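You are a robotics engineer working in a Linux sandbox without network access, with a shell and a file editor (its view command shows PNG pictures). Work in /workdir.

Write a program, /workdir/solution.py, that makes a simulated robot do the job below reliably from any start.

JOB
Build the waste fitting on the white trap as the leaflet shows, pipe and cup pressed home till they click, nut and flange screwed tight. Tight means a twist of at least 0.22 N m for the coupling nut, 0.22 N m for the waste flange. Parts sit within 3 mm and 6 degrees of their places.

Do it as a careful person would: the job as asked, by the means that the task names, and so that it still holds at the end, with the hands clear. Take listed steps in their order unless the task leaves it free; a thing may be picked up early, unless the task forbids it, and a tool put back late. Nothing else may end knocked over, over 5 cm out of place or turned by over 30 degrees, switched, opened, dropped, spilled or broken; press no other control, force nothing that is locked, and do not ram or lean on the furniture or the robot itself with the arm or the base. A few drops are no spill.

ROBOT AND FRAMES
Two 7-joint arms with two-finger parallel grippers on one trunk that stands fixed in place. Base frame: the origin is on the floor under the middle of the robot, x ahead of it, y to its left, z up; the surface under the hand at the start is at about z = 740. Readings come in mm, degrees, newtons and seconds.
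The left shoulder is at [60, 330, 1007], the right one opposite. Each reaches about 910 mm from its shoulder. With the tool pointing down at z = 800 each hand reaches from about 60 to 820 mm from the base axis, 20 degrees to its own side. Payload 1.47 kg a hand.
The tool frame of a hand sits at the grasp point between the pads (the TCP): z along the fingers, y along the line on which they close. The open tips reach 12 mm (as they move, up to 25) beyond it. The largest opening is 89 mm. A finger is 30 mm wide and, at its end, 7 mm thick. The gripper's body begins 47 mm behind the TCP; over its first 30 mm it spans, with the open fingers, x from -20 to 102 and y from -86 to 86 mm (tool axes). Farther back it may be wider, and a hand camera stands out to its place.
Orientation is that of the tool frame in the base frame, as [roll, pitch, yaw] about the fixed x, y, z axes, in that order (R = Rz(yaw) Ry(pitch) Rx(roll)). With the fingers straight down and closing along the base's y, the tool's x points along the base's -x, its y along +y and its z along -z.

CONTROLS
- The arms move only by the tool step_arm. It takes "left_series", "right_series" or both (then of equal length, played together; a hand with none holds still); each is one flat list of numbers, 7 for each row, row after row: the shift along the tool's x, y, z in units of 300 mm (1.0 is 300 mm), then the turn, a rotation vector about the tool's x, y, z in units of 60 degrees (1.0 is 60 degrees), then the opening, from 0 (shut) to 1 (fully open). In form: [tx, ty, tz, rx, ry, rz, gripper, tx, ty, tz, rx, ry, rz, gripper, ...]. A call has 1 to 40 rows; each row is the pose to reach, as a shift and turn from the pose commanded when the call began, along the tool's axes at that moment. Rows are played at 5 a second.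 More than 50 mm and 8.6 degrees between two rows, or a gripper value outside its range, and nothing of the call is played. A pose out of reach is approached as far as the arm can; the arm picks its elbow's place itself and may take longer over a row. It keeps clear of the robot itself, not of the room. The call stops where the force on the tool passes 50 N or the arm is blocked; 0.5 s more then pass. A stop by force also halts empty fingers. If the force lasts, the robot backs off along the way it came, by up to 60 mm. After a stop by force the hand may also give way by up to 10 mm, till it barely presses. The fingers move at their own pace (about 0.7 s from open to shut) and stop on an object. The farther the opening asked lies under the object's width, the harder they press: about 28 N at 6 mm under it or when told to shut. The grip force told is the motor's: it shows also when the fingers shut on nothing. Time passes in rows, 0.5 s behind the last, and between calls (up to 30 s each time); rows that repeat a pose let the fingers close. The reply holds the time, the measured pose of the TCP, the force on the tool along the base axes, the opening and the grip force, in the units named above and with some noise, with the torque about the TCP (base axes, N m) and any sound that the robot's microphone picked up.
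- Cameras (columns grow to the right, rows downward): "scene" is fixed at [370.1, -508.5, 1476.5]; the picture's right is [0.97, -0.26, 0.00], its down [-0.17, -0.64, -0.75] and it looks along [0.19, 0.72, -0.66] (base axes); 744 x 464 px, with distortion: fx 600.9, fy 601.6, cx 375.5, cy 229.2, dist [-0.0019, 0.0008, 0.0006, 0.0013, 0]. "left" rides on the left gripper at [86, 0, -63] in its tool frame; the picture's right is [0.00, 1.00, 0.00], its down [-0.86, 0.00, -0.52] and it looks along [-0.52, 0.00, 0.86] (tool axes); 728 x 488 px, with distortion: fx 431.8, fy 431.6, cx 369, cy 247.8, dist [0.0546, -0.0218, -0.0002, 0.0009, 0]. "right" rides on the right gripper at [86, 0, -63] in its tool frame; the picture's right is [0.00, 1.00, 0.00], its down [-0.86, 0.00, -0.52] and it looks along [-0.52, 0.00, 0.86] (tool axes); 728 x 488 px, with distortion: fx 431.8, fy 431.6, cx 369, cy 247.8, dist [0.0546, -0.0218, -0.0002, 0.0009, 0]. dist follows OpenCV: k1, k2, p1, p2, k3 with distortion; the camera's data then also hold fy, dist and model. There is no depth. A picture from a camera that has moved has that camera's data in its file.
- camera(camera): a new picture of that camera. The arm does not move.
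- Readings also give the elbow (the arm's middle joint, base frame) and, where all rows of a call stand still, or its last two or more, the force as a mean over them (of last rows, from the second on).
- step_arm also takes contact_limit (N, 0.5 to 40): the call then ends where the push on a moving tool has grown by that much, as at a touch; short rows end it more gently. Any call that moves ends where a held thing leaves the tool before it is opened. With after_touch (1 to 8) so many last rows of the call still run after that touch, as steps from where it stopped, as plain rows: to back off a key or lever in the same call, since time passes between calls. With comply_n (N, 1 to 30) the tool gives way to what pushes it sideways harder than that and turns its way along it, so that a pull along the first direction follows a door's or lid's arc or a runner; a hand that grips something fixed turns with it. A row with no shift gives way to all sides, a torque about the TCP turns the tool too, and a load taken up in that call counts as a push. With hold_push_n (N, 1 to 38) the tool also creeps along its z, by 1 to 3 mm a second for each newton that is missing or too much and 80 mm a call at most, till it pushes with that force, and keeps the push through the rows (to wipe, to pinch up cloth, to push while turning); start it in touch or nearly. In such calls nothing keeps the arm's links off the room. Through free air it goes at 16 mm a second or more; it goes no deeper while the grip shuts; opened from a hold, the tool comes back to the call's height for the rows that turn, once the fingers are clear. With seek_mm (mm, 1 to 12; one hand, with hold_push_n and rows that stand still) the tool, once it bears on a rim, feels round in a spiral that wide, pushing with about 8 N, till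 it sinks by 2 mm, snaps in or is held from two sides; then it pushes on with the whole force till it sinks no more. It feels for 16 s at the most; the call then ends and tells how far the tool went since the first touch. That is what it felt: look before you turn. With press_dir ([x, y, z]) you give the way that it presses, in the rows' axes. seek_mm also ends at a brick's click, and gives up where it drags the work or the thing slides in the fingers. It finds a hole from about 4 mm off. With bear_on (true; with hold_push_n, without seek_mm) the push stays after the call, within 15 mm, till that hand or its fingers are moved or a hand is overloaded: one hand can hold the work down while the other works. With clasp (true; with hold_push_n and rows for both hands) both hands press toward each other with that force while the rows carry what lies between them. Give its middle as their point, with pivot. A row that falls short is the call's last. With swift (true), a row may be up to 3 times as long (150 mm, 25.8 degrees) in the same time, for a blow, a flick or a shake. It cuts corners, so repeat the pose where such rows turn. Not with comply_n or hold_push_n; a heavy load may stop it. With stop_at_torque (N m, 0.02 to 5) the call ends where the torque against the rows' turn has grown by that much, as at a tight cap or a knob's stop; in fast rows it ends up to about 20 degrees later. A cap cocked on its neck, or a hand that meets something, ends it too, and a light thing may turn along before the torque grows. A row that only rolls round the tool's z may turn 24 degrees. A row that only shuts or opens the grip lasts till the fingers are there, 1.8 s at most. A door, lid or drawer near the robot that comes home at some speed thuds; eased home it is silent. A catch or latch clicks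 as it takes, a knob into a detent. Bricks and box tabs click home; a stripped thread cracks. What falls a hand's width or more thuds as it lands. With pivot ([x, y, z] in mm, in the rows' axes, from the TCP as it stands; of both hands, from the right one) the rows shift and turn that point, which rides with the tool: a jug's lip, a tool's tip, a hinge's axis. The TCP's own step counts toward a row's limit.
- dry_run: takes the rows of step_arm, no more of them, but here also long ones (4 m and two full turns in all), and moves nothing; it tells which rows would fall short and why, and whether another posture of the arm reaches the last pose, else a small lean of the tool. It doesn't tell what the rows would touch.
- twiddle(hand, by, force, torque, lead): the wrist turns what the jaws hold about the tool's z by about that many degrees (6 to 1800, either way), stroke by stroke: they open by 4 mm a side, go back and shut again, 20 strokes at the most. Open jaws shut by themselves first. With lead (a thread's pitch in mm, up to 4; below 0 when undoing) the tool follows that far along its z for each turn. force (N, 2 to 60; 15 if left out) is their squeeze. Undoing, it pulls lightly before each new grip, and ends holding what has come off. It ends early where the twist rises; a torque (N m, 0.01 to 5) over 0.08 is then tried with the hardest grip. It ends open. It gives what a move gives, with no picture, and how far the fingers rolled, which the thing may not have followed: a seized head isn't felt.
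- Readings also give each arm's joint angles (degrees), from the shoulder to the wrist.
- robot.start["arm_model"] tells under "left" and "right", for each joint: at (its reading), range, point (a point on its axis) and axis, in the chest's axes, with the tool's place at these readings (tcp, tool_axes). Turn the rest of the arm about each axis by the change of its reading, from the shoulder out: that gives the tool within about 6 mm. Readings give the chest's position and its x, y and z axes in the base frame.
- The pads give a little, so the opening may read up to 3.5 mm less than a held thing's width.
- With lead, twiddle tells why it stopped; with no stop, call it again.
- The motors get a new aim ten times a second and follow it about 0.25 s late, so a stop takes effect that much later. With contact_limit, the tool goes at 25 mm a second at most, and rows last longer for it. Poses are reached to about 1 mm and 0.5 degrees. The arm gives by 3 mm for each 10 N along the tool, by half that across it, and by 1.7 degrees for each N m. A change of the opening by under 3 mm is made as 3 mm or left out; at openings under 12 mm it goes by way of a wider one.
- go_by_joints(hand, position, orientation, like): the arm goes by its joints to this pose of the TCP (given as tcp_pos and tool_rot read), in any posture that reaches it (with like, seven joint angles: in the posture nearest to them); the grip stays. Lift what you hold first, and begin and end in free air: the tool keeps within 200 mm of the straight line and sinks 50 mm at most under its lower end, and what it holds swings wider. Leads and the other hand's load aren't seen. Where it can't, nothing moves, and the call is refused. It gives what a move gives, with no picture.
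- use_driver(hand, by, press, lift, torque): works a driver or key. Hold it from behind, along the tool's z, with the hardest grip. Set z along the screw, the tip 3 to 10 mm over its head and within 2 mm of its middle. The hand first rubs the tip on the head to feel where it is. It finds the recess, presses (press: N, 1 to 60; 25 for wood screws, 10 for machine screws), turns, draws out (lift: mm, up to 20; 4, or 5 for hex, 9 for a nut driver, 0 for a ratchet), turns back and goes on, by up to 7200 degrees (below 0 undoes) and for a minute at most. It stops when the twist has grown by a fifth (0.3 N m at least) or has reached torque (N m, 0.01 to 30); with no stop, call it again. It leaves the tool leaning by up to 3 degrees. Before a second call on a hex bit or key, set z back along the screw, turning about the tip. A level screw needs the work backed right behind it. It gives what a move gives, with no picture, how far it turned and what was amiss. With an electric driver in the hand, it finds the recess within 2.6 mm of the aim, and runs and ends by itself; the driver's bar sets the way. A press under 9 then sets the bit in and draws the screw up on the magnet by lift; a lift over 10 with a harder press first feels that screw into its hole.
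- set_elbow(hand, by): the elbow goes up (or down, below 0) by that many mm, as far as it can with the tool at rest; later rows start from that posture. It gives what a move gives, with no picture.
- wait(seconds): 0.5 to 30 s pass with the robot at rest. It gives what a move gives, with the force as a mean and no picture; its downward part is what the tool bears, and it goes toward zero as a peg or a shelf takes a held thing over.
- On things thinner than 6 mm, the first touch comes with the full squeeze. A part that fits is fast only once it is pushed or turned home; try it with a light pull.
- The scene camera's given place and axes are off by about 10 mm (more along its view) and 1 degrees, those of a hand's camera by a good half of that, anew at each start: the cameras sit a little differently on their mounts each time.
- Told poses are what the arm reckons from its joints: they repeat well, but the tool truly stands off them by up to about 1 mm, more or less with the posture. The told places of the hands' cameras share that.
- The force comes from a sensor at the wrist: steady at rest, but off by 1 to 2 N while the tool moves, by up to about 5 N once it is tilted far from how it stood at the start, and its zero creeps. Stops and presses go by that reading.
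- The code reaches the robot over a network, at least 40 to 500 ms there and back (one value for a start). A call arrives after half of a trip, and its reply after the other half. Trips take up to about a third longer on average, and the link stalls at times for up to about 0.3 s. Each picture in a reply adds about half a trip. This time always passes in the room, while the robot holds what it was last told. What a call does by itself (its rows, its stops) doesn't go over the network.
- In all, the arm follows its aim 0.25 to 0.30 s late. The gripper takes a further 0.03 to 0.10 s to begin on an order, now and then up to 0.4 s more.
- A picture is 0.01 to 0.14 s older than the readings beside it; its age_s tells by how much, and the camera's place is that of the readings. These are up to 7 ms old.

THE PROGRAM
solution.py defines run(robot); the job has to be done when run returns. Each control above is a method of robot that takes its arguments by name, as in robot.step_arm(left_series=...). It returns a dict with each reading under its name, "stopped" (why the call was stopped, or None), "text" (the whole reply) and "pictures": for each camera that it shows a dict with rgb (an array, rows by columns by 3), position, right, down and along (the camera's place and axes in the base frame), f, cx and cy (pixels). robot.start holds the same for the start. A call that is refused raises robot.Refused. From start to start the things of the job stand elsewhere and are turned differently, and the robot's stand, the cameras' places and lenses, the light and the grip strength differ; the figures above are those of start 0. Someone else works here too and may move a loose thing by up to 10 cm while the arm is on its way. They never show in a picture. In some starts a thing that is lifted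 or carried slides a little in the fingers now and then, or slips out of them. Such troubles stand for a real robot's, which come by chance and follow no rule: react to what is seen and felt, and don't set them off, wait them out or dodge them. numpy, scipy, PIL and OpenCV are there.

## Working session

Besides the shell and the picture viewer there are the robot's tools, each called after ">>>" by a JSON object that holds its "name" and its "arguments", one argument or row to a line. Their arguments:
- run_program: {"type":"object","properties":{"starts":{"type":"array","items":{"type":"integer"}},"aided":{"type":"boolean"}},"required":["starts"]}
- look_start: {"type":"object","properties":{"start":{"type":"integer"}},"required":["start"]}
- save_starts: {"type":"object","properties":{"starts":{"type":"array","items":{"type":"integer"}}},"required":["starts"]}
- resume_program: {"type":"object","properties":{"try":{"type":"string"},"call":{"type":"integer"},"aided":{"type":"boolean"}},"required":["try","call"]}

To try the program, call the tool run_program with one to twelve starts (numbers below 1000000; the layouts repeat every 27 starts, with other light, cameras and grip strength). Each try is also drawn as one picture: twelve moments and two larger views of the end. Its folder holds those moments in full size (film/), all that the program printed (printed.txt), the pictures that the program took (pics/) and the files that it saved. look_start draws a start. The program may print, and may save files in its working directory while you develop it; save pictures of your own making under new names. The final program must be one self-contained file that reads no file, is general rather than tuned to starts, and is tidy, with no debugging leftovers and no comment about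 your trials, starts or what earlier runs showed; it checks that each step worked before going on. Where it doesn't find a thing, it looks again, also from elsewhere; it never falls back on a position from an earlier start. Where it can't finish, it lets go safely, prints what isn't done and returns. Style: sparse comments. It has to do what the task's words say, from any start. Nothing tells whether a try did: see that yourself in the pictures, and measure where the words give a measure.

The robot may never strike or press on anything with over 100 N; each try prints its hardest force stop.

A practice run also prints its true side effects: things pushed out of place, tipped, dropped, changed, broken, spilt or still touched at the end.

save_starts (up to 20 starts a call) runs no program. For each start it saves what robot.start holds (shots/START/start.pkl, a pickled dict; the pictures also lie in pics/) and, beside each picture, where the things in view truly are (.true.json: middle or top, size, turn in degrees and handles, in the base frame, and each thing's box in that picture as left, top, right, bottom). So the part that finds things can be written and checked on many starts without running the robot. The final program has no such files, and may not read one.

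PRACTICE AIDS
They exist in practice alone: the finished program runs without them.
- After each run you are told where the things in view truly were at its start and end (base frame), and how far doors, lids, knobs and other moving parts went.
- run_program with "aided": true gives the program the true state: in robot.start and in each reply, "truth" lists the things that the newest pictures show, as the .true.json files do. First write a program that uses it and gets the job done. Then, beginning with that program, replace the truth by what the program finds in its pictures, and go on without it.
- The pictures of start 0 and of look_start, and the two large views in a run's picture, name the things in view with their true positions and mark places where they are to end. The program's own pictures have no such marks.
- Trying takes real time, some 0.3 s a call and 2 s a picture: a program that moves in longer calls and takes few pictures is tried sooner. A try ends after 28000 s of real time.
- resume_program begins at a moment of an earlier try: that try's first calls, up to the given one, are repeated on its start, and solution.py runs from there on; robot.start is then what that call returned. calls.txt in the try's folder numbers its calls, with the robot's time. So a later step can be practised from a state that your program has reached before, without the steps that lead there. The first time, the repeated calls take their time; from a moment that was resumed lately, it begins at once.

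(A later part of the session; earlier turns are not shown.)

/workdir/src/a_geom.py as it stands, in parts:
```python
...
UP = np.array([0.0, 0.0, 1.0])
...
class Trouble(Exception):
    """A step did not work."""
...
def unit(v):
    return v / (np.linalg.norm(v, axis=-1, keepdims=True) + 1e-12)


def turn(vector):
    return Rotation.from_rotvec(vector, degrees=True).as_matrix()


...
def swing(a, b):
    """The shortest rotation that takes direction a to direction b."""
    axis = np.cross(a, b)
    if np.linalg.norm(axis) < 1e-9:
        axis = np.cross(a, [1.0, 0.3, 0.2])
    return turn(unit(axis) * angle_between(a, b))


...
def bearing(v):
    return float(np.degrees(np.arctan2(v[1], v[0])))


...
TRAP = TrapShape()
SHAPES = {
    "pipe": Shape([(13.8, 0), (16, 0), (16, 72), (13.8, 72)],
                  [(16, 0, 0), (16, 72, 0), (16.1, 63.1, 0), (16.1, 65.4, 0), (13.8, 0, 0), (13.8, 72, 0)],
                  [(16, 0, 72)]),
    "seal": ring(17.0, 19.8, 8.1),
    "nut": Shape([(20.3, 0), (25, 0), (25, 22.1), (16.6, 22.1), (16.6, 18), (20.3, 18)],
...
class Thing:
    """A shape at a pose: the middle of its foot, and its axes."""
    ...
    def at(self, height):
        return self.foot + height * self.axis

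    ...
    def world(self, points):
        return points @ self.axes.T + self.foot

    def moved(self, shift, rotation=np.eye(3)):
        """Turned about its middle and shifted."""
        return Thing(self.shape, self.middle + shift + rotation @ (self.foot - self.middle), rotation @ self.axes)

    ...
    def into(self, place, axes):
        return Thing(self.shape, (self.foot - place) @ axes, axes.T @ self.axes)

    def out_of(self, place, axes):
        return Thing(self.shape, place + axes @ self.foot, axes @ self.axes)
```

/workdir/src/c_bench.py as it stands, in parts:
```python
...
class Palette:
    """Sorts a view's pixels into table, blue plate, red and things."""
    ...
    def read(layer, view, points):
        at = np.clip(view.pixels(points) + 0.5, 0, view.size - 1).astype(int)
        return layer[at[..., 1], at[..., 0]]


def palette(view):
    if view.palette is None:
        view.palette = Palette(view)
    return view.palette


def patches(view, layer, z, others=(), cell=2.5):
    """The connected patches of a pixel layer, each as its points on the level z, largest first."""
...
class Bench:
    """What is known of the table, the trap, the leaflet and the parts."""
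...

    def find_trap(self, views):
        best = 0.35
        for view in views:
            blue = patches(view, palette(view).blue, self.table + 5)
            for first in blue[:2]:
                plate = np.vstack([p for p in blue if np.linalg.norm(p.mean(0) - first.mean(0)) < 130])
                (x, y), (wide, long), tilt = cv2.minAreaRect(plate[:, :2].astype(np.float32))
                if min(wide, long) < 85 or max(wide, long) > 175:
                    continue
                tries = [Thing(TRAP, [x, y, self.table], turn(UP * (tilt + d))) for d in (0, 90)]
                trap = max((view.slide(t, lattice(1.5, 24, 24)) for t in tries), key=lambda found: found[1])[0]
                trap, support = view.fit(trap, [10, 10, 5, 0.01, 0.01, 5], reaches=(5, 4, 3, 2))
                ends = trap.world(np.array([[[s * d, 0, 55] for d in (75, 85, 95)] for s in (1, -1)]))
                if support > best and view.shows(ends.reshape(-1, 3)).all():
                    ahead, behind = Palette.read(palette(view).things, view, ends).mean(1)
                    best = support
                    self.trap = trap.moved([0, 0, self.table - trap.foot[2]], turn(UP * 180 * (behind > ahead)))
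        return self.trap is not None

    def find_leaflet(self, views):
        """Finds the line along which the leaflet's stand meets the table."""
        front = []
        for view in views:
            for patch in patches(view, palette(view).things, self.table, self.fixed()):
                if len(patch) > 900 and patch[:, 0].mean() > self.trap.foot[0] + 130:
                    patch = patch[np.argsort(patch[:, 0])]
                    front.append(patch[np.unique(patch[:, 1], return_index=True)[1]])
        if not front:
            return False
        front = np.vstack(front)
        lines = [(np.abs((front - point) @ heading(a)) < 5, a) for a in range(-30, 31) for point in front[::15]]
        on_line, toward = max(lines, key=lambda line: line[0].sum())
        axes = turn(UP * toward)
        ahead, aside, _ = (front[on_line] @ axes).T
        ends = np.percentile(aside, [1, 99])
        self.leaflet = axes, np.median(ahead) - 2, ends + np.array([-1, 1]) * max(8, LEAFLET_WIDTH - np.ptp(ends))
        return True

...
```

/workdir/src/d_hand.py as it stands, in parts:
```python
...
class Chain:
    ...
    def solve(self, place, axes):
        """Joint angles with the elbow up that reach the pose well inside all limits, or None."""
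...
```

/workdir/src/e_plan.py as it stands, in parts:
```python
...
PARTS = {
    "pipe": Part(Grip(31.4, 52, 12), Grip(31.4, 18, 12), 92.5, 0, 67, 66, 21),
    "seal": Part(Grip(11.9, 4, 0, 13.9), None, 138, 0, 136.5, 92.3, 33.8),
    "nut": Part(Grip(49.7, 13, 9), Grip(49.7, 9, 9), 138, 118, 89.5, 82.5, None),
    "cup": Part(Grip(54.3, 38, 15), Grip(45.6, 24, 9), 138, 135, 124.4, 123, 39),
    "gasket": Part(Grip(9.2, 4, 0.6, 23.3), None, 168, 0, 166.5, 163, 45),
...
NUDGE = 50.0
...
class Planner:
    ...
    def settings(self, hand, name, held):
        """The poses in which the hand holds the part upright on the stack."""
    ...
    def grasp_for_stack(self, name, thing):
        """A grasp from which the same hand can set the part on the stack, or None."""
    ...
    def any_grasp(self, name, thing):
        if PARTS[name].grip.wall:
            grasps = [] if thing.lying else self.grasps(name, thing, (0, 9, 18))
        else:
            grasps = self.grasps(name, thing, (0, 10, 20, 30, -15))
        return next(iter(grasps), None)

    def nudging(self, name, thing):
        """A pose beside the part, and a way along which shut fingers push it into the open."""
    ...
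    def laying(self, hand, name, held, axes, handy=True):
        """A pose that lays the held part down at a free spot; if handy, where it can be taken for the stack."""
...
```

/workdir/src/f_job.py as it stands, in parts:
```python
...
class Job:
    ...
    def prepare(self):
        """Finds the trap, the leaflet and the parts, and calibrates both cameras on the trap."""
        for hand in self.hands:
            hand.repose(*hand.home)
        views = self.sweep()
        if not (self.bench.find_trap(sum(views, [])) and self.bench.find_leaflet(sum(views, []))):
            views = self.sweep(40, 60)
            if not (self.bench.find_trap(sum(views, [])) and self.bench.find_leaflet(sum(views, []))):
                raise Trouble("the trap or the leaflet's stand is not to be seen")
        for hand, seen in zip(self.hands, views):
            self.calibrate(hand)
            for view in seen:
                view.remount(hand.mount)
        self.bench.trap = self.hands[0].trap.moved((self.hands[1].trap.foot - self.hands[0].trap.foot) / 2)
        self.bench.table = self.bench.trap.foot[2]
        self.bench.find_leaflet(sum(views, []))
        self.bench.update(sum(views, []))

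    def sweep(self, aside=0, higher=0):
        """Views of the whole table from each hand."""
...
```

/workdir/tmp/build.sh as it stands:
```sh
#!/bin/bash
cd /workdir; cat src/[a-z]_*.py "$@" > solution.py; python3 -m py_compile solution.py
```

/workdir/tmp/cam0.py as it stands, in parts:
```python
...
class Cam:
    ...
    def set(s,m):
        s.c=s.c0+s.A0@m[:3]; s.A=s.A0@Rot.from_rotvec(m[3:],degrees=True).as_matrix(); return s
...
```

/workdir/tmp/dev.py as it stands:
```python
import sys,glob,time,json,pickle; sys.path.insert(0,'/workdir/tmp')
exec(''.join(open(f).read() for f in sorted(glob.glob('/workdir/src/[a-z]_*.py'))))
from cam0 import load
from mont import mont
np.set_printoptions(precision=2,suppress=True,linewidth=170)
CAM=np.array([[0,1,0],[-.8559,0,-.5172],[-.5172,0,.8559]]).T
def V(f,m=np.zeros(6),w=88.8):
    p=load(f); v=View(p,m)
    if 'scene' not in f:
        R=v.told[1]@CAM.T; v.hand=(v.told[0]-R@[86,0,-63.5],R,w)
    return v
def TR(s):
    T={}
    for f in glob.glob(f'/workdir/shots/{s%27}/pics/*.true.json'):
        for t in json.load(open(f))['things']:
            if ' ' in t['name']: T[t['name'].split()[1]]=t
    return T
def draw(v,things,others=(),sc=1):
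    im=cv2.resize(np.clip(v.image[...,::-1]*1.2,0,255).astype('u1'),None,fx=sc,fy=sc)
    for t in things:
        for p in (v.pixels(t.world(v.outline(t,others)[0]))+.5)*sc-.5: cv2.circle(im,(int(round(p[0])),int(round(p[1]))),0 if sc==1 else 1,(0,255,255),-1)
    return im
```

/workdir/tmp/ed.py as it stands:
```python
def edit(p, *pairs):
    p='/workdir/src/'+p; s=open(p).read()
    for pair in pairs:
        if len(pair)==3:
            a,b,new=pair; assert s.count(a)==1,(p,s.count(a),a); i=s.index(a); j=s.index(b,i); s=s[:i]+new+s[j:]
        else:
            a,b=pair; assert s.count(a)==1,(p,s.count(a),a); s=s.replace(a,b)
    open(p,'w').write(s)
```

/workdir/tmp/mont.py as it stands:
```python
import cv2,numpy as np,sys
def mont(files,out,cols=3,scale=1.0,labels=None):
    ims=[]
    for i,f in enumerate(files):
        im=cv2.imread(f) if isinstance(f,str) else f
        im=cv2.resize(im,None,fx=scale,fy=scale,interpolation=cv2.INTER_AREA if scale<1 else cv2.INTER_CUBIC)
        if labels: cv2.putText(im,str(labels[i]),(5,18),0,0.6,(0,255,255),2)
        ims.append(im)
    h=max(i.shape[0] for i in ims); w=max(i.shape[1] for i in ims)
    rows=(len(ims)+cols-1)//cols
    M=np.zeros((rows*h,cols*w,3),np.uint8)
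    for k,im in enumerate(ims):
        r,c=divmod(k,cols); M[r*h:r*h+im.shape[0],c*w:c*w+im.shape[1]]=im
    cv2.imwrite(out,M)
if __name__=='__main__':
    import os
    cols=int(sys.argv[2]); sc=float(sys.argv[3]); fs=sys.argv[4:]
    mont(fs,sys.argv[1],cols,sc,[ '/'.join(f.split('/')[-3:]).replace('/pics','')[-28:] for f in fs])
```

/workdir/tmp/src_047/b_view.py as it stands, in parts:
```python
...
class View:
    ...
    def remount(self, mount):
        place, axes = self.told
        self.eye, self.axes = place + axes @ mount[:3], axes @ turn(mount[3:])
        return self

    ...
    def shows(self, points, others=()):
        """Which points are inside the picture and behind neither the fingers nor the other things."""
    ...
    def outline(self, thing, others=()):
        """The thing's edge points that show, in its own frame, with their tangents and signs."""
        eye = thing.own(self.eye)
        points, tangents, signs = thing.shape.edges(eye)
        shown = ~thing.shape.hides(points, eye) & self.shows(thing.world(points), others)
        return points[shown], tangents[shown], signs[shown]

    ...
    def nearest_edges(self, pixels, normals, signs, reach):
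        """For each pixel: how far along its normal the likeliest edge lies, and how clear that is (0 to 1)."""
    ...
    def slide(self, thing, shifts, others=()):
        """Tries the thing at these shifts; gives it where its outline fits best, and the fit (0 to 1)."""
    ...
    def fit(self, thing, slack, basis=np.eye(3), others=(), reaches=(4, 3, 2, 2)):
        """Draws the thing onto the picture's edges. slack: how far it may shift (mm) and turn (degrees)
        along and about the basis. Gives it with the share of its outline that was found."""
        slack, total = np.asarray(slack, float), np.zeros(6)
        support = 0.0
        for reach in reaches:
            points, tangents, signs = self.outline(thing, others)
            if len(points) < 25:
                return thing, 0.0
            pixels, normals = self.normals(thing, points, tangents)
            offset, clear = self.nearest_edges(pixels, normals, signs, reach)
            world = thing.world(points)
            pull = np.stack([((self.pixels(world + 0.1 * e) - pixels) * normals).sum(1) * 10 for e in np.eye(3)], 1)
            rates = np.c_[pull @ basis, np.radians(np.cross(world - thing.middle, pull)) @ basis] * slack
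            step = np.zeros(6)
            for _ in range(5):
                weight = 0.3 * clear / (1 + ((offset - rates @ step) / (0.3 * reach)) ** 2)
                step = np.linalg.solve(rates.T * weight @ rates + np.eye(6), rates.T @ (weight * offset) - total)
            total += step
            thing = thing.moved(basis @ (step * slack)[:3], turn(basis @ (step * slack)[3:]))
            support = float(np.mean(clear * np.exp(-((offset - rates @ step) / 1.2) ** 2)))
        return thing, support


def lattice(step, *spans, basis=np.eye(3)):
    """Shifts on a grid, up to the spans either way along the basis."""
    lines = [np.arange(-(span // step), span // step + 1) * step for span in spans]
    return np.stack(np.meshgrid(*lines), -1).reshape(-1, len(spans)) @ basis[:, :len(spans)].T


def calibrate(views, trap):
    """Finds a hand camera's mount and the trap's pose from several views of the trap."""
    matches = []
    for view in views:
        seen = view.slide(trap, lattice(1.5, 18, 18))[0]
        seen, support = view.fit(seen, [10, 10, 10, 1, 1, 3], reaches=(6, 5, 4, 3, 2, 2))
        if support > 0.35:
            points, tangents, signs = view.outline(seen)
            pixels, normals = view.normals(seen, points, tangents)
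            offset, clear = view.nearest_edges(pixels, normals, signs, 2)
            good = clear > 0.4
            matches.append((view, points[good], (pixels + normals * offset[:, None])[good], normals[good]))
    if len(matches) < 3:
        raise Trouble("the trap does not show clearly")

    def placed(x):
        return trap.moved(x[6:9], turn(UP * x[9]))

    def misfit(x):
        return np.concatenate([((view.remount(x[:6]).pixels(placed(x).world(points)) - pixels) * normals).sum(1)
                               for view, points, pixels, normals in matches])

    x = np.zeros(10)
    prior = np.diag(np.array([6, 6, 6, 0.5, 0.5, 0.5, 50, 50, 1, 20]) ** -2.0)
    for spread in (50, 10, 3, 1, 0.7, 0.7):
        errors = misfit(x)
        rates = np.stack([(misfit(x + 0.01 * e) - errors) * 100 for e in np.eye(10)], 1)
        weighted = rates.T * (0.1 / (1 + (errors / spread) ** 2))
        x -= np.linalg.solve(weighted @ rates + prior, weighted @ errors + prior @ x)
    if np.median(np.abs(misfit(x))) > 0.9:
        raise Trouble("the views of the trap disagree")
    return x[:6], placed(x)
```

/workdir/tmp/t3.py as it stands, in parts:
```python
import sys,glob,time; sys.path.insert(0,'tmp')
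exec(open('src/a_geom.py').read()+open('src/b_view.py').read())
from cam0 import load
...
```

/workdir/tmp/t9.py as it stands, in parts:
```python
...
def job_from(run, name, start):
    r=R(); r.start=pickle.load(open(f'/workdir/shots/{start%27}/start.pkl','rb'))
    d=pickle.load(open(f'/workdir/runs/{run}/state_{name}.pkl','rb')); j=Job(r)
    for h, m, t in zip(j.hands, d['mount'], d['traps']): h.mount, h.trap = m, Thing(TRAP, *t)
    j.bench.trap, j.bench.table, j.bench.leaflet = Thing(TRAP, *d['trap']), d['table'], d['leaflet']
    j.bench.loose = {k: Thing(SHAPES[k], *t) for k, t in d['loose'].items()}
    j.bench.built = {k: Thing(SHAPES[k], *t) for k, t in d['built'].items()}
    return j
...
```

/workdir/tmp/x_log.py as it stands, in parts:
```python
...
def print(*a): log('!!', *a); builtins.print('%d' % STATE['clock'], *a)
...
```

View /workdir/tmp/m.png

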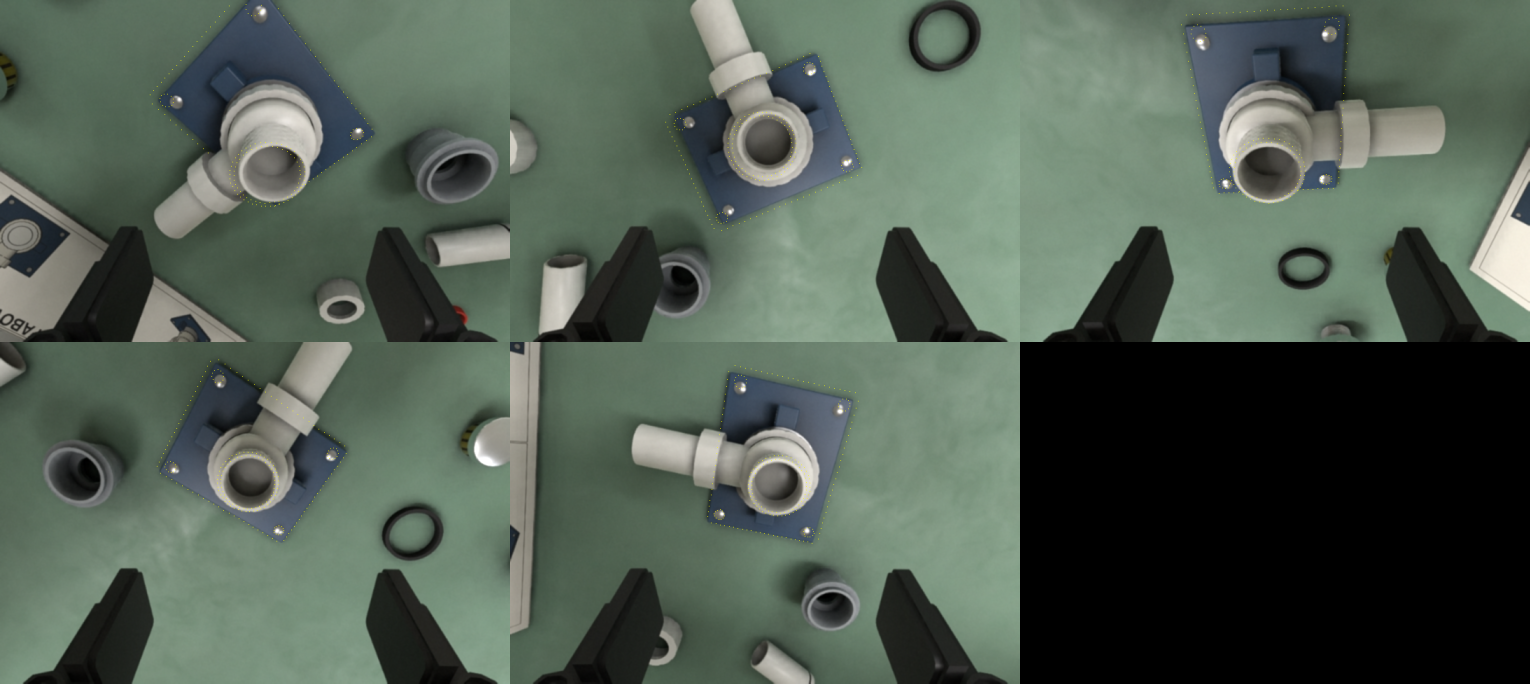

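```bash
cd /workdir/tmp && python - <<'E'
from ed import edit
edit('b_view.py', ('def calibrate(views, trap):', '    return x[:6], placed(x)', '''def calibrate(views, trap):
    """Finds a hand camera's mount and the trap's pose from several views of the trap."""
    def placed(x):
        return trap.moved(x[6:9], turn(UP * x[9]))

    def match(view, seen, reach):
        points, tangents, signs = view.outline(seen)
        pixels, normals = view.normals(seen, points, tangents)
        offset, clear = view.nearest_edges(pixels, normals, signs, reach)
        good = clear > 0.4
        return view, points[good], (pixels + normals * offset[:, None])[good], normals[good]

    def misfit(x):
        return np.concatenate([((view.remount(x[:6]).pixels(placed(x).world(points)) - pixels) * normals).sum(1)
                               for view, points, pixels, normals in matches])

    def refined(x, spreads):
        prior = np.diag(np.array([6, 6, 6, 0.5, 0.5, 0.5, 50, 50, 1, 20]) ** -2.0)
        for spread in spreads:
            errors = misfit(x)
            rates = np.stack([(misfit(x + 0.01 * e) - errors) * 100 for e in np.eye(10)], 1)
            weighted = rates.T * (0.1 / (1 + (errors / spread) ** 2))
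            x = x - np.linalg.solve(weighted @ rates + prior, weighted @ errors + prior @ x)
        return x

    found = [view.remount(np.zeros(6)).locate(trap) for view in views]
    matches = [match(view, seen, 2) for view, (seen, support) in zip(views, found) if support > 0.35]
    if len(matches) < 3:
        raise Trouble("the trap does not show clearly")
    x = refined(np.zeros(10), (50, 10, 3, 1))
    for reach in (3, 2):
        matches = [match(view.remount(x[:6]), placed(x), reach) for view in views]
        x = refined(x, (1, 0.7))
    if np.median(np.abs(misfit(x))) > 0.6:
        raise Trouble("the views of the trap disagree")
'''),
('''def lattice(step''', '''    def locate(self, thing):
        """Fits a thing whose place is known only as well as the camera's."""
        gaze = unit(thing.middle - self.eye)
        shifts = lattice(1.5, 24, 24, basis=swing(UP, gaze))
        rough = [self.slide(thing.moved(farther * gaze), shifts) for farther in range(-20, 21, 4)]
        rough.sort(key=lambda found: -found[1])
        return max((self.fit(guess, [10, 10, 10, 1, 1, 3], reaches=(6, 5, 4, 3, 2, 2)) for guess, _ in rough[:3]),
                   key=lambda found: found[1])


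def lattice(step'''))
s=open('/workdir/src/b_view.py').read().replace("        return thing, support\n\n\n    def locate","        return thing, support\n\n    def locate"); open('/workdir/src/b_view.py','w').write(s)
E
cat > t10.py <<'E'
from dev import *
import re
def one(run):
    d=f'/workdir/runs/{run}'
    fs=sorted(glob.glob(d+'/pics/0*_[lr]*.png'))[2:]
    views=[V(f) for f in fs]
    b=Bench(); ok=b.find_trap(views[:8])
    out=[]
    for side in ('left','right'):
        vs=[v for v,f in zip(views[8:],fs[8:]) if side in f]
        if len(vs)<3: continue
        t0=time.time(); sup=[round(v.locate(b.trap)[1],2) for v in vs]
        for n in (3,5):
            try:
                m,t=calibrate(vs[:n],b.trap); 
                s=np.mean([v.remount(m).fit(t,[.01]*6,reaches=(2,))[1] for v in vs[:n]])
                out.append(f'{side[0]}{n} {m} {t.foot} s{s:.2f}')
            except Trouble as e: out.append(f'{side[0]}{n} {e}')
        out.append(str(sup)+' %.1fs'%(time.time()-t0))
    print(run,b.trap.foot); print('   '+'\n   '.join(out))
for r in sys.argv[1:]: one(r)
E
python t10.py $(cd ../runs; ls -d 054*)
```

```text
Traceback (most recent call last):
  File "/workdir/tmp/t10.py", line 21, in <module>
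    for r in sys.argv[1:]: one(r)
                           ~~~^^^
  File "/workdir/tmp/t10.py", line 12, in one
    t0=time.time(); sup=[round(v.locate(b.trap)[1],2) for v in vs]
                               ~~~~~~~~^^^^^^^^
  File "<string>", line 351, in locate
AttributeError: 'NoneType' object has no attribute 'middle'
```

```bash
cd /workdir/tmp && ls -d ../runs/054*; ls ../runs/054_start63/pics | grep png | tr '\n' ' '; cat ../runs/054_start63/calls.txt | head -50 | cut -c1-100
```

```text
../runs/054_start63
../runs/054_start64
../runs/054_start65
../runs/054_start66
../runs/054_start67
../runs/054_start68
../runs/054_start69
../runs/054_start70
../runs/054_start71
../runs/054_start72
../runs/054_start73
../runs/054_start74
000_left.png 000_right.png 000_scene.png 005_left.png 007_left.png 010_left.png 012_left.png 016_right.png 018_right.png 021_right.png 023_right.png 027_left.png 029_left.png 032_left.png 034_left.png 038_right.png 040_right.png 043_right.png 045_right.png 052_left.png 054_left.png 057_left.png 063_right.png 066_right.png 071_right.png 075_left.png 078_left.png 082_right.png 084_right.png 1 3.2 s go_by_joints
2 6.4 s go_by_joints
3 7.6 s step_arm
4 7.6 s camera
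5 9.4 s step_arm
6 9.5 s camera
7 12.5 s step_arm
8 12.5 s camera
9 15.1 s step_arm
10 15.1 s camera
11 17.9 s step_arm
12 19.1 s step_arm
13 19.1 s camera
14 21.7 s step_arm
15 21.7 s camera
16 24.2 s step_arm
17 24.2 s camera
18 26.8 s step_arm
19 26.9 s camera
20 29.7 s step_arm
21 31.3 s step_arm
22 31.3 s camera
23 33.9 s step_arm
24 34.0 s camera
25 36.9 s step_arm
26 37.0 s camera
27 38.9 s step_arm
28 39.0 s camera
29 41.7 s step_arm
30 42.9 s step_arm
31 42.9 s camera
32 45.5 s step_arm
33 45.5 s camera
34 48.5 s step_arm
35 48.5 s camera
36 50.4 s step_arm
37 50.4 s camera
38 53.8 s step_arm
39 55.9 s step_arm
40 57.2 s go_by_joints
41 62.3 s step_arm
42 62.3 s camera
43 66.8 s step_arm
44 66.8 s camera
45 71.3 s step_arm
46 71.3 s camera
47 75.4 s step_arm
48 76.2 s step_arm
49 77.5 s go_by_joints
50 82.3 s step_arm
```

```bash
cd /workdir/tmp && cat > t10.py <<'E'
from dev import *
import re
def one(run):
    d=f'/workdir/runs/{run}'
    fs=sorted(glob.glob(d+'/pics/0*_[lr]*.png'))[2:]
    views=[V(f) for f in fs]
    b=Bench(); ok=b.find_trap(views[:8]); n0=8
    if not ok or not b.find_leaflet(views[:8]): print('FIRST SWEEP FAILS',ok); b.find_trap(views[8:16]); n0=16
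    out=[]
    for side in ('left','right'):
        vs=[v for v,f in zip(views[n0:],fs[n0:]) if side in f]
        if len(vs)<3: continue
        t0=time.time(); sup=[round(v.locate(b.trap)[1],2) for v in vs]
        for n in (3,5):
            try:
                m,t=calibrate(vs[:n],b.trap); 
                s=np.mean([v.remount(m).fit(t,[.01]*6,reaches=(2,))[1] for v in vs[:n]])
                out.append(f'{side[0]}{n} {m} {t.foot} s{s:.2f}')
            except Trouble as e: out.append(f'{side[0]}{n} {e}')
        out.append(str(sup)+' %.1fs'%(time.time()-t0))
    print(run,b.trap.foot); print('   '+'\n   '.join(out))
for r in sys.argv[1:]: one(r)
E
python t10.py $(cd ../runs; ls -d 054*)
```

```text
FIRST SWEEP FAILS False
054_start63 [597.71 151.09 740.  ]
   l3 [ 0.08 -4.66 -5.05 -0.33 -0.03  0.04] [599.59 150.14 740.89] s0.78
   l5 [-0.14 -5.07 -4.58 -0.37  0.02 -0.04] [599.86 150.2  740.31] s0.70
   [0.89, 0.83, 0.84, 0.8, 0.83] 2.6s
   r3 [-2.95  6.13 -8.33 -0.1   0.13  0.25] [599.3  150.15 739.68] s0.56
   r5 the views of the trap disagree
   [0.74, 0.75, 0.84, 0.76, 0.63] 2.8s
054_start64 [605.45  96.15 740.  ]
   l3 [ -0.31   2.52 -17.26   0.06  -0.05   0.02] [599.85  99.81 740.03] s0.82
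   l5 [ -0.17   2.44 -17.43   0.02  -0.08   0.03] [599.79  99.8  740.13] s0.79
   [0.89, 0.82, 0.84, 0.75, 0.82] 2.8s
054_start65 [600.66 -43.44 740.  ]
   l3 [ 0.64  6.45 -4.24 -0.04  0.14  0.36] [599.93 -50.42 739.74] s0.83
   l5 [ 0.7   6.55 -4.2  -0.01  0.11  0.41] [599.91 -50.4  739.78] s0.81
   [0.9, 0.79, 0.83, 0.76, 0.84] 2.7s
   r3 [ 3.76 -0.41 -8.5  -0.14  0.39 -0.05] [599.83 -50.53 739.54] s0.83
   r5 [ 3.53 -0.42 -8.41 -0.11  0.46 -0.14] [599.88 -50.6  739.45] s0.80
   [0.82, 0.81, 0.92, 0.81, 0.8, 0.75] 3.0s
054_start66 [646.92 104.51 740.  ]
   l3 [ 6.66 -3.59 -0.38  0.03 -0.03  0.19] [650.71  99.17 740.13] s0.72
   l5 [ 6.45 -3.53 -0.25  0.12  0.05  0.29] [650.86  99.08 739.8 ] s0.70
   [0.9, 0.8, 0.85, 0.75, 0.81] 2.6s
   r3 [ 2.56 -3.89 11.79 -0.32  0.83 -0.36] [649.94  99.11 739.69] s0.78
   r5 [ 2.45 -3.95 11.93 -0.36  0.87 -0.37] [649.85  99.1  739.71] s0.79
   [0.77, 0.82, 0.83, 0.82, 0.82, 0.78] 3.1s
054_start67 [602.15  99.84 740.  ]
   l3 [  0.94   0.35 -13.39  -0.24   0.11   0.14] [600.42  99.92 739.92] s0.79
   l5 [  0.77   0.3  -13.61  -0.27   0.16   0.21] [600.33  99.96 740.1 ] s0.74
   [0.87, 0.71, 0.82, 0.72, 0.72, 0.76] 2.8s
   r3 [ -6.01   4.12 -10.02   0.21   0.23  -0.04] [599.92 100.27 740.26] s0.81
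   r5 [ -6.08   3.91 -10.02   0.16   0.24  -0.05] [599.97 100.27 740.15] s0.80
   [0.76, 0.82, 0.92, 0.81, 0.81, 0.72] 3.0s
FIRST SWEEP FAILS False
054_start68 [594.8  151.35 740.  ]
   l3 [-0.16 -2.16  5.44  0.38  0.15 -0.22] [599.71 150.07 739.74] s0.73
   l5 [ 0.   -2.03  5.71  0.47  0.12 -0.1 ] [599.86 150.09 739.59] s0.74
   [0.88, 0.81, 0.85, 0.78, 0.8] 2.7s
   r3 [ -3.24  -2.4  -10.65  -0.16   0.03  -0.38] [599.73 150.2  739.71] s0.73
   r5 [ -3.45  -2.67 -10.24  -0.24   0.08  -0.43] [599.68 150.15 739.68] s0.71
   [0.7, 0.74, 0.83, 0.76, 0.67] 2.9s
054_start69 [644.2    8.69 740.  ]
   l3 [ 6.12 -3.31  9.92  0.25  0.49  0.11] [649.46   0.44 739.74] s0.82
   l5 [ 6.01 -3.27  9.96  0.26  0.54  0.01] [649.53   0.5  739.74] s0.78
   [0.91, 0.84, 0.83, 0.74, 0.83] 2.7s
   r3 [-3.4  -1.66 -0.97 -0.35  0.23  0.15] [649.85   0.09 739.87] s0.80
   r5 [-3.19 -1.56 -1.36 -0.34  0.15  0.27] [649.72  -0.03 740.13] s0.74
   [0.77, 0.82, 0.9, 0.8, 0.74] 2.7s
054_start70 [600.63  50.51 740.  ]
   l3 [ 4.49  1.98  3.45 -0.03 -0.58 -0.08] [599.77  49.65 740.14] s0.82
   l5 [ 4.79  1.97  3.49 -0.02 -0.67 -0.03] [599.76  49.64 740.07] s0.80
   [0.92, 0.78, 0.83, 0.74, 0.83] 2.4s
   r3 [-0.5   3.37  0.15  0.26  0.15 -0.06] [600.88  49.4  739.74] s0.77
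   r5 [-0.69  3.27  0.14  0.24  0.21 -0.05] [600.82  49.39 739.71] s0.74
   [0.73, 0.8, 0.9, 0.78, 0.67] 2.5s
FIRST SWEEP FAILS False
054_start71 [597.61  44.98 740.  ]
   l3 [-4.01 -0.09 -6.12  0.46 -0.03  0.18] [600.08  49.84 739.93] s0.84
   l5 [-3.8   0.09 -5.93  0.55 -0.08  0.23] [600.09  49.87 739.88] s0.79
   [0.92, 0.86, 0.85, 0.76, 0.81] 2.3s
   r3 [-0.09 -2.82  8.55  0.19  0.5  -0.08] [599.52  50.03 739.63] s0.76
   r5 [-0.41 -2.85  8.61  0.2   0.6  -0.13] [599.43  50.04 739.6 ] s0.73
   [0.76, 0.81, 0.89, 0.79, 0.72] 2.5s
054_start72 [599.6   -4.85 740.  ]
   l3 [ 3.15 -3.97  2.71  0.58  0.14  0.16] [599.05   0.61 739.57] s0.78
   l5 [ 2.96 -3.89  2.48  0.57  0.21  0.11] [599.03   0.61 739.76] s0.76
   [0.89, 0.76, 0.79, 0.73, 0.82] 2.5s
   r3 [-3.67 -0.74 -6.42  0.03 -0.09 -0.09] [599.63  -0.18 739.21] s0.80
   r5 [-3.76 -0.81 -6.42  0.01 -0.06 -0.08] [599.61  -0.16 739.25] s0.77
   [0.73, 0.81, 0.89, 0.79, 0.69] 2.4s
054_start73 [647.79  -1.46 740.  ]
   l3 [ 1.35  4.07  2.79 -0.21  0.27  0.23] [649.63  -0.17 739.23] s0.82
   l5 [ 1.46  4.04  2.75 -0.23  0.24  0.21] [649.55  -0.2  739.29] s0.78
   [0.9, 0.81, 0.82, 0.77, 0.85] 2.3s
   r3 [-2.56 -1.95  4.32  0.05  0.18 -0.03] [649.81   0.3  739.66] s0.82
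   r5 [-2.61 -1.88  4.3   0.07  0.19 -0.04] [649.78   0.23 739.75] s0.78
   [0.77, 0.81, 0.89, 0.79, 0.75] 2.4s
054_start74 [655.3   -3.68 740.  ]
   l3 [-2.4  -0.53  1.61 -0.48 -0.46 -0.06] [650.36   0.24 740.55] s0.73
   l5 [-2.78 -0.76  2.14 -0.43 -0.38 -0.14] [650.49   0.08 740.04] s0.70
   [0.91, 0.8, 0.84, 0.79, 0.86] 2.4s
   r3 [-4.94  3.2  -2.39 -0.3   0.14 -0.16] [649.93  -0.46 739.71] s0.82
   r5 [-5.04  3.13 -2.3  -0.3   0.18 -0.09] [649.91  -0.42 739.63] s0.78
   [0.78, 0.82, 0.91, 0.8, 0.74] 2.3s
```

```bash
cd /workdir/tmp && sed -i 's/np.median(np.abs(misfit(x))) > 0.6/np.median(np.abs(misfit(x))) > 0.9/' ../src/b_view.py && cat > t11.py <<'E'
from dev import *
ims=[]
for run in sys.argv[1:]:
    fs=sorted(glob.glob(f'/workdir/runs/{run}/pics/0*_[lr]*.png'))[2:10]
    for f in fs:
        view=V(f); blue = patches(view, palette(view).blue, 745)
        for first in blue[:2]:
            plate = np.vstack([p for p in blue if np.linalg.norm(p.mean(0) - first.mean(0)) < 130])
            (x, y), (wide, long), tilt = cv2.minAreaRect(plate[:, :2].astype(np.float32))
            msg='%s %s xy %.0f %.0f size %.0f %.0f'%(run,f[-13:],x,y,wide,long)
            if min(wide,long)>60 and x<720:
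                tries = [Thing(TRAP, [x, y, 740], turn(UP * (tilt + d))) for d in (0, 90)]
                trap = max((view.slide(t, lattice(1.5, 24, 24)) for t in tries), key=lambda found: found[1])[0]
                trap, support = view.fit(trap, [10, 10, 5, 0.01, 0.01, 5], reaches=(5, 4, 3, 2))
                ends = trap.world(np.array([[[s * d, 0, 55] for d in (75, 85, 95)] for s in (1, -1)]))
                print(msg, round(support,2), view.shows(ends.reshape(-1,3)))
                im=draw(view,[trap]); im[palette(view).blue]//=2; ims.append(im); break
mont(ims,'m.png',4,0.55)
E
python t11.py 054_start63 054_start68 054_start71
```

```text
054_start63 /005_left.png xy 587 151 size 95 137 0.79 [False False False  True  True  True]
054_start63 /007_left.png xy 598 153 size 107 135 0.69 [ True  True  True False False False]
054_start63 /010_left.png xy 599 150 size 135 105 0.74 [ True  True False  True  True  True]
054_start63 /012_left.png xy 590 149 size 138 95 0.83 [ True  True  True False False False]
054_start63 021_right.png xy 610 143 size 135 105 0.61 [False False False  True  True  True]
054_start63 023_right.png xy 594 142 size 135 88 0.75 [ True  True  True False False False]
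054_start68 /005_left.png xy 589 148 size 92 140 0.77 [False False False  True  True  True]
054_start68 /007_left.png xy 592 150 size 110 140 0.71 [ True  True  True False False False]
054_start68 /010_left.png xy 594 153 size 140 110 0.7 [ True  True False  True  True  True]
054_start68 /012_left.png xy 589 151 size 140 92 0.78 [ True  True  True False False False]
054_start68 023_right.png xy 589 140 size 137 92 0.74 [ True  True  True False False False]
054_start71 /005_left.png xy 587 84 size 70 90 0.87 [ True  True  True False False False]
054_start71 /007_left.png xy 600 77 size 114 77 0.61 [False False False False False False]
054_start71 /010_left.png xy 599 45 size 135 108 0.73 [ True  True False  True  True  True]
054_start71 /012_left.png xy 588 46 size 135 95 0.76 [ True  True  True False False False]
054_start71 021_right.png xy 594 57 size 112 142 0.59 [ True  True  True  True  True False]
054_start71 023_right.png xy 590 56 size 95 142 0.51 [False False False  True  True  True]
```

View /workdir/tmp/m.png

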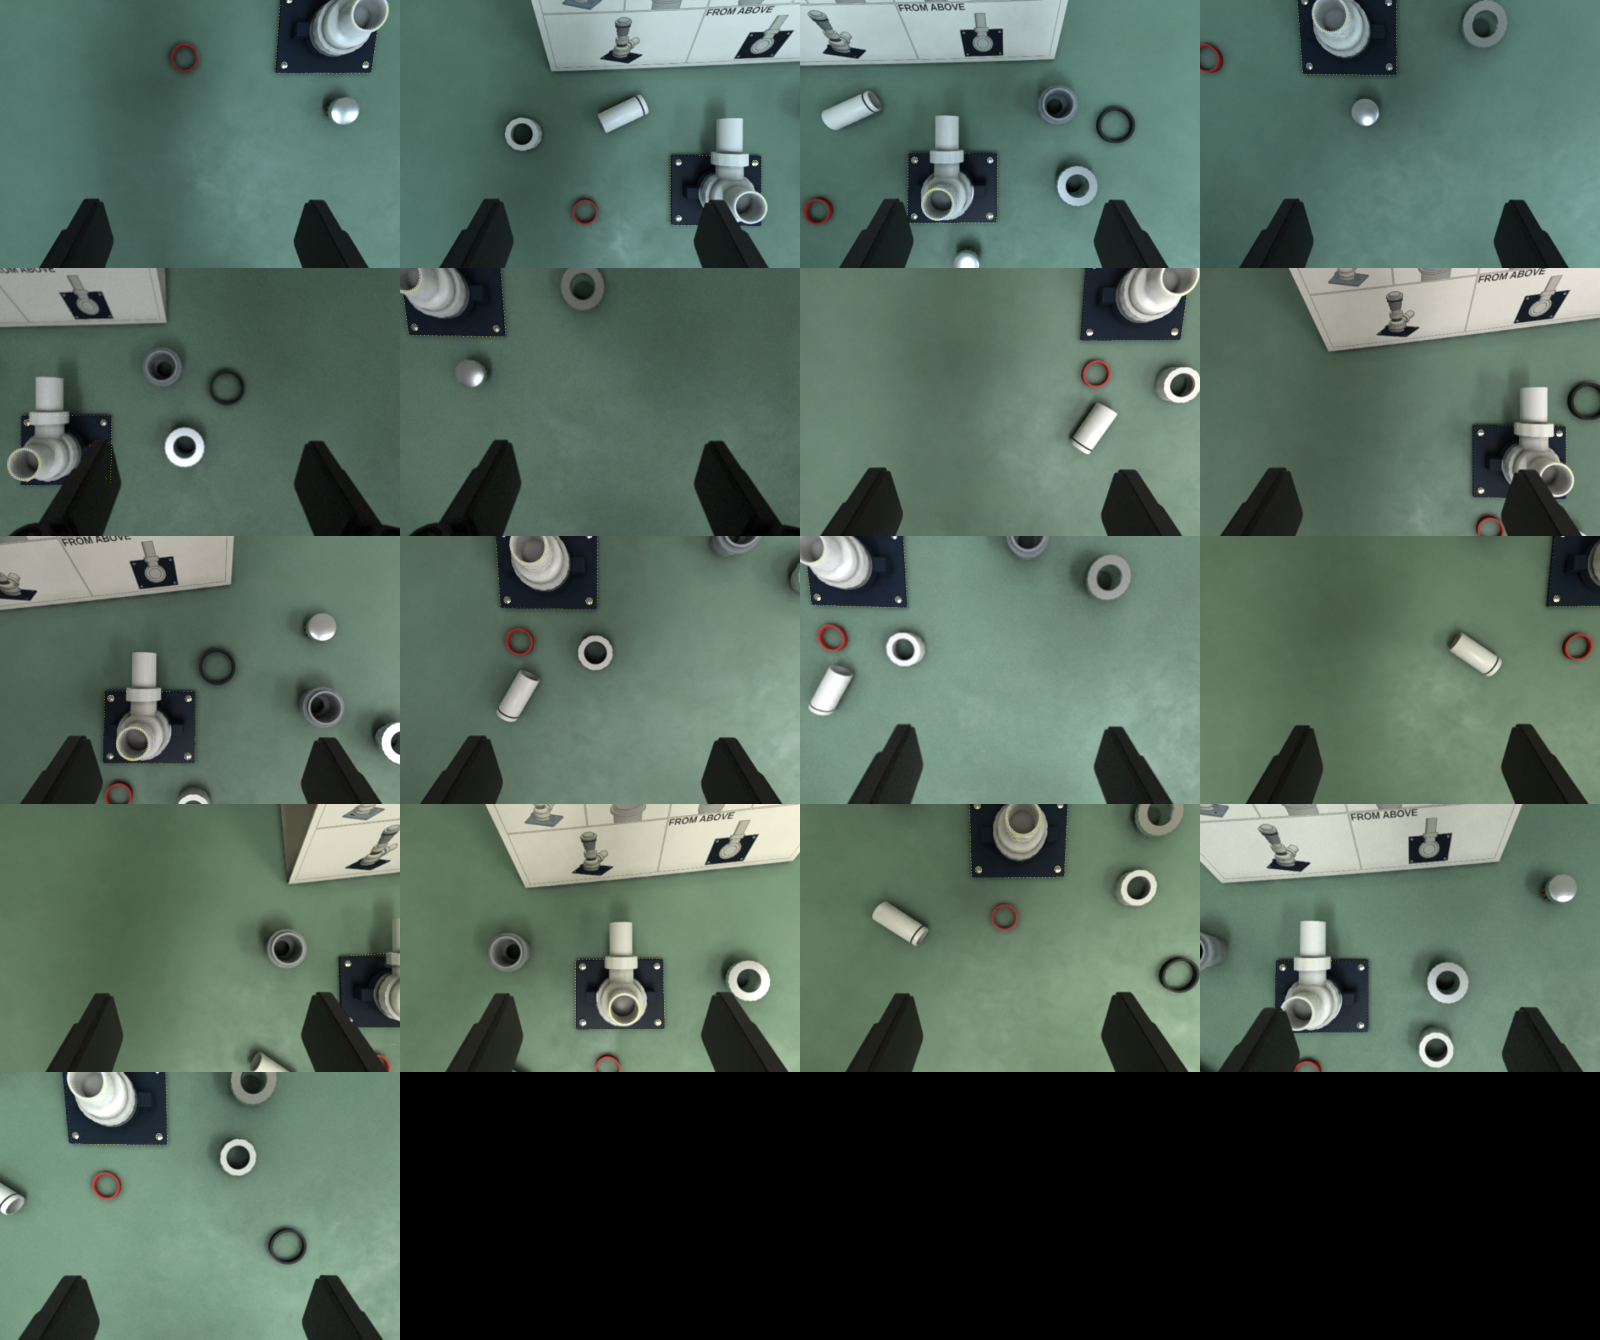

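```bash
cd /workdir/tmp && python - <<'E'
from ed import edit
edit('c_bench.py', ('    def find_trap(self, views):', '    def find_leaflet', '''    def find_trap(self, views):
        found = []
        for view in views:
            blue = patches(view, palette(view).blue, self.table + 5)
            for first in blue[:2]:
                plate = np.vstack([p for p in blue if np.linalg.norm(p.mean(0) - first.mean(0)) < 130])
                (x, y), (wide, long), tilt = cv2.minAreaRect(plate[:, :2].astype(np.float32))
                if min(wide, long) > 85 and 120 < max(wide, long) < 175:
                    tries = [Thing(TRAP, [x, y, self.table], turn(UP * (tilt + d))) for d in (0, 90)]
                    trap = max((view.slide(t, lattice(1.5, 24, 24)) for t in tries), key=lambda fit: fit[1])[0]
                    found.append(view.fit(trap, [10, 10, 5, 0.01, 0.01, 5], reaches=(5, 4, 3, 2)))
        trap, support = max(found, key=lambda fit: fit[1], default=(None, 0))
        if support < 0.4:
            return False
        ends = trap.world(np.array([[[s * d, 0, 50] for d in (75, 85, 95)] for s in (1, -1)]))
        ahead, behind = (sum((2 * Palette.read(palette(view).things, view, end[view.shows(end)]) - 1).sum()
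                             for view in views) for end in ends)
        self.trap = trap.moved([0, 0, self.table - trap.foot[2]], turn(UP * 180 * (behind > ahead)))
        return True

'''))
edit('f_job.py', ('''        views = self.sweep()
        if not (self.bench.find_trap''', '''        for hand, seen in zip(self.hands, views):''', '''        for offset in (0, 50, -40):
            views = self.sweep(offset, abs(offset))
            if self.bench.find_trap(sum(views, [])) and self.bench.find_leaflet(sum(views, [])):
                break
        else:
            raise Trouble("the trap or the leaflet's stand is not to be seen")
'''))
E
cat > t11.py <<'E'
from dev import *
import os
seen=set()
for d in sorted(glob.glob('/workdir/runs/0[2-9]*_start*'))[::-1]:
    st=int(d.split('start')[1]); fs=sorted(glob.glob(d+'/pics/0*_[lr]*.png'))[2:10]
    if st in seen or len(fs)<8 or not fs[0].endswith('005_left.png'): continue
    seen.add(st); vs=[V(f) for f in fs]; b=Bench(); ok=b.find_trap(vs); 
    print(d[-12:], ok and (b.trap.foot.round(), round(bearing(b.trap.axes[:,0])), b.find_leaflet(vs)))
E
python t11.py
```

```text
/054_start74 (array([655.,  -4., 740.]), 0, True)
/054_start73 (array([648.,  -1., 740.]), 0, True)
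/054_start72 (array([598.,  -5., 740.]), 0, True)
/054_start71 (array([596.,  47., 740.]), 0, True)
/054_start70 (array([602.,  49., 740.]), 0, True)
/054_start69 (array([644.,   9., 740.]), 0, True)
/054_start68 (array([597., 150., 740.]), 0, True)
/054_start67 (array([599.,  95., 740.]), 0, True)
/054_start66 (array([649., 104., 740.]), 0, True)
/054_start65 (array([606., -47., 740.]), 0, True)
/054_start64 (array([603., 106., 740.]), 0, True)
/054_start63 (array([597., 149., 740.]), 0, True)
/053_start59 (array([653.,  51., 740.]), 0, True)
/053_start56 (array([602., -48., 740.]), 0, True)
s/047_start7 (array([599.,  99., 740.]), 0, True)
s/047_start6 (array([602.,  51., 740.]), 0, True)
s/047_start4 (array([597., -49., 740.]), 0, True)
s/047_start3 (array([591.,  45., 740.]), 0, True)
s/047_start1 (array([647.,  44., 740.]), 0, True)
s/047_start0 (array([595., 107., 740.]), 0, True)
s/035_start5 (array([656.,  49., 740.]), 0, True)
s/035_start2 (array([601., -44., 740.]), 0, True)
s/032_start8 (array([605.,  54., 740.]), 0, True)
/032_start20 (array([655.,  -4., 740.]), 0, True)
```

```bash
cd /workdir/tmp && cat > t12.py <<'E'
from t9 import *
for run in ['054_start%d'%s for s in range(63,75) if s!=64]+['047_start%d'%s for s in (0,1,3,4,6,7)]:
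    st=int(run.split('start')[1]); j=job_from(run,'pipe',st); out=[]; t0=time.time()
    for name,part in PARTS.items():
        th=j.bench.loose[name]; g=j.planner.grasp_for_stack(name,th)
        if g: out.append('%s %s%.0f'%(name[:2],g.hand.side[0],g.effort))
        else:
            g=j.planner.any_grasp(name,th)
            if g:
                held=th.into(g.place,g.axes); g.hand.place=g.place; g.hand.opening=part.grip.width
                if j.planner.settings(g.hand,name,held): out.append(name[:2]+' ANY-direct')
                else:
                    p=j.planner.laying(g.hand,name,held,g.axes); laid=held.out_of(p.place,p.axes)
                    out.append('%s RELAY %s%.0f->%s'%(name[:2],g.hand.side[0],g.effort,bool(j.planner.grasp_for_stack(name,laid))))
            else:
                try: j.planner.nudging(name,th); out.append(name[:2]+' NUDGE')
                except Trouble: out.append(name[:2]+' STUCK')
        del j.bench.loose[name]; j.bench.built[name]=Thing(SHAPES[name], j.bench.trap.at(part.home))
    print(st%27, ' | '.join(out), '%.0fs'%(time.time()-t0))
E
python t12.py
```

```text
9 pi RELAY l3->True | se l8 | nu l8 | cu r42 | ga r56 | fl l5 | pl l3 7s
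11 pi l188 | se l8 | nu l9 | cu l1 | ga l10 | fl r8 | pl r1 6s
12 pi l225 | se l10 | nu l12 | cu l1 | ga l10 | fl l7 | pl l1 7s
13 pi l186 | se l7 | nu l9 | cu l0 | ga l10 | fl l11 | pl l43 7s
14 pi r190 | se l9 | nu l9 | cu l7 | ga l10 | fl r49 | pl r88 8s
15 pi l193 | se l9 | nu r10 | cu l1 | ga r11 | fl l7 | pl r44 6s
16 pi r188 | se l8 | nu l9 | cu r0 | ga l10 | fl l7 | pl r2 7s
17 pi r185 | se l8 | nu l9 | cu l1 | ga l10 | fl r8 | pl r3 7s
18 pi l186 | se l8 | nu l10 | cu l1 | ga r10 | fl r8 | pl r1 5s
19 pi l186 | se l11 | nu l9 | cu r1 | ga r12 | fl r8 | pl r43 5s
20 pi r189 | se l8 | nu l8 | cu l1 | ga r14 | fl r9 | pl l43 7s
0 pi l184 | se l8 | nu l9 | cu l0 | ga l16 | fl l29 | pl l5 7s
1 pi l186 | se l7 | nu l9 | cu l0 | ga l28 | fl r48 | pl r43 7s
3 pi RELAY l2->True | se l8 | nu l9 | cu r4 | ga l10 | fl r7 | pl l1 9s
4 pi l186 | se l8 | nu l10 | cu r2 | ga r10 | fl r6 | pl r1 6s
6 pi RELAY l6->True | se r12 | nu l10 | cu r0 | ga r10 | fl r6 | pl r1 9s
7 pi l239 | se l10 | nu l11 | cu r40 | ga l13 | fl r48 | pl l2 8s
```

```bash
cd /workdir && tmp/build.sh tmp/x_log.py && python -c "import ast;ast.parse(open('solution.py').read())"
```

```text
(no output)
```

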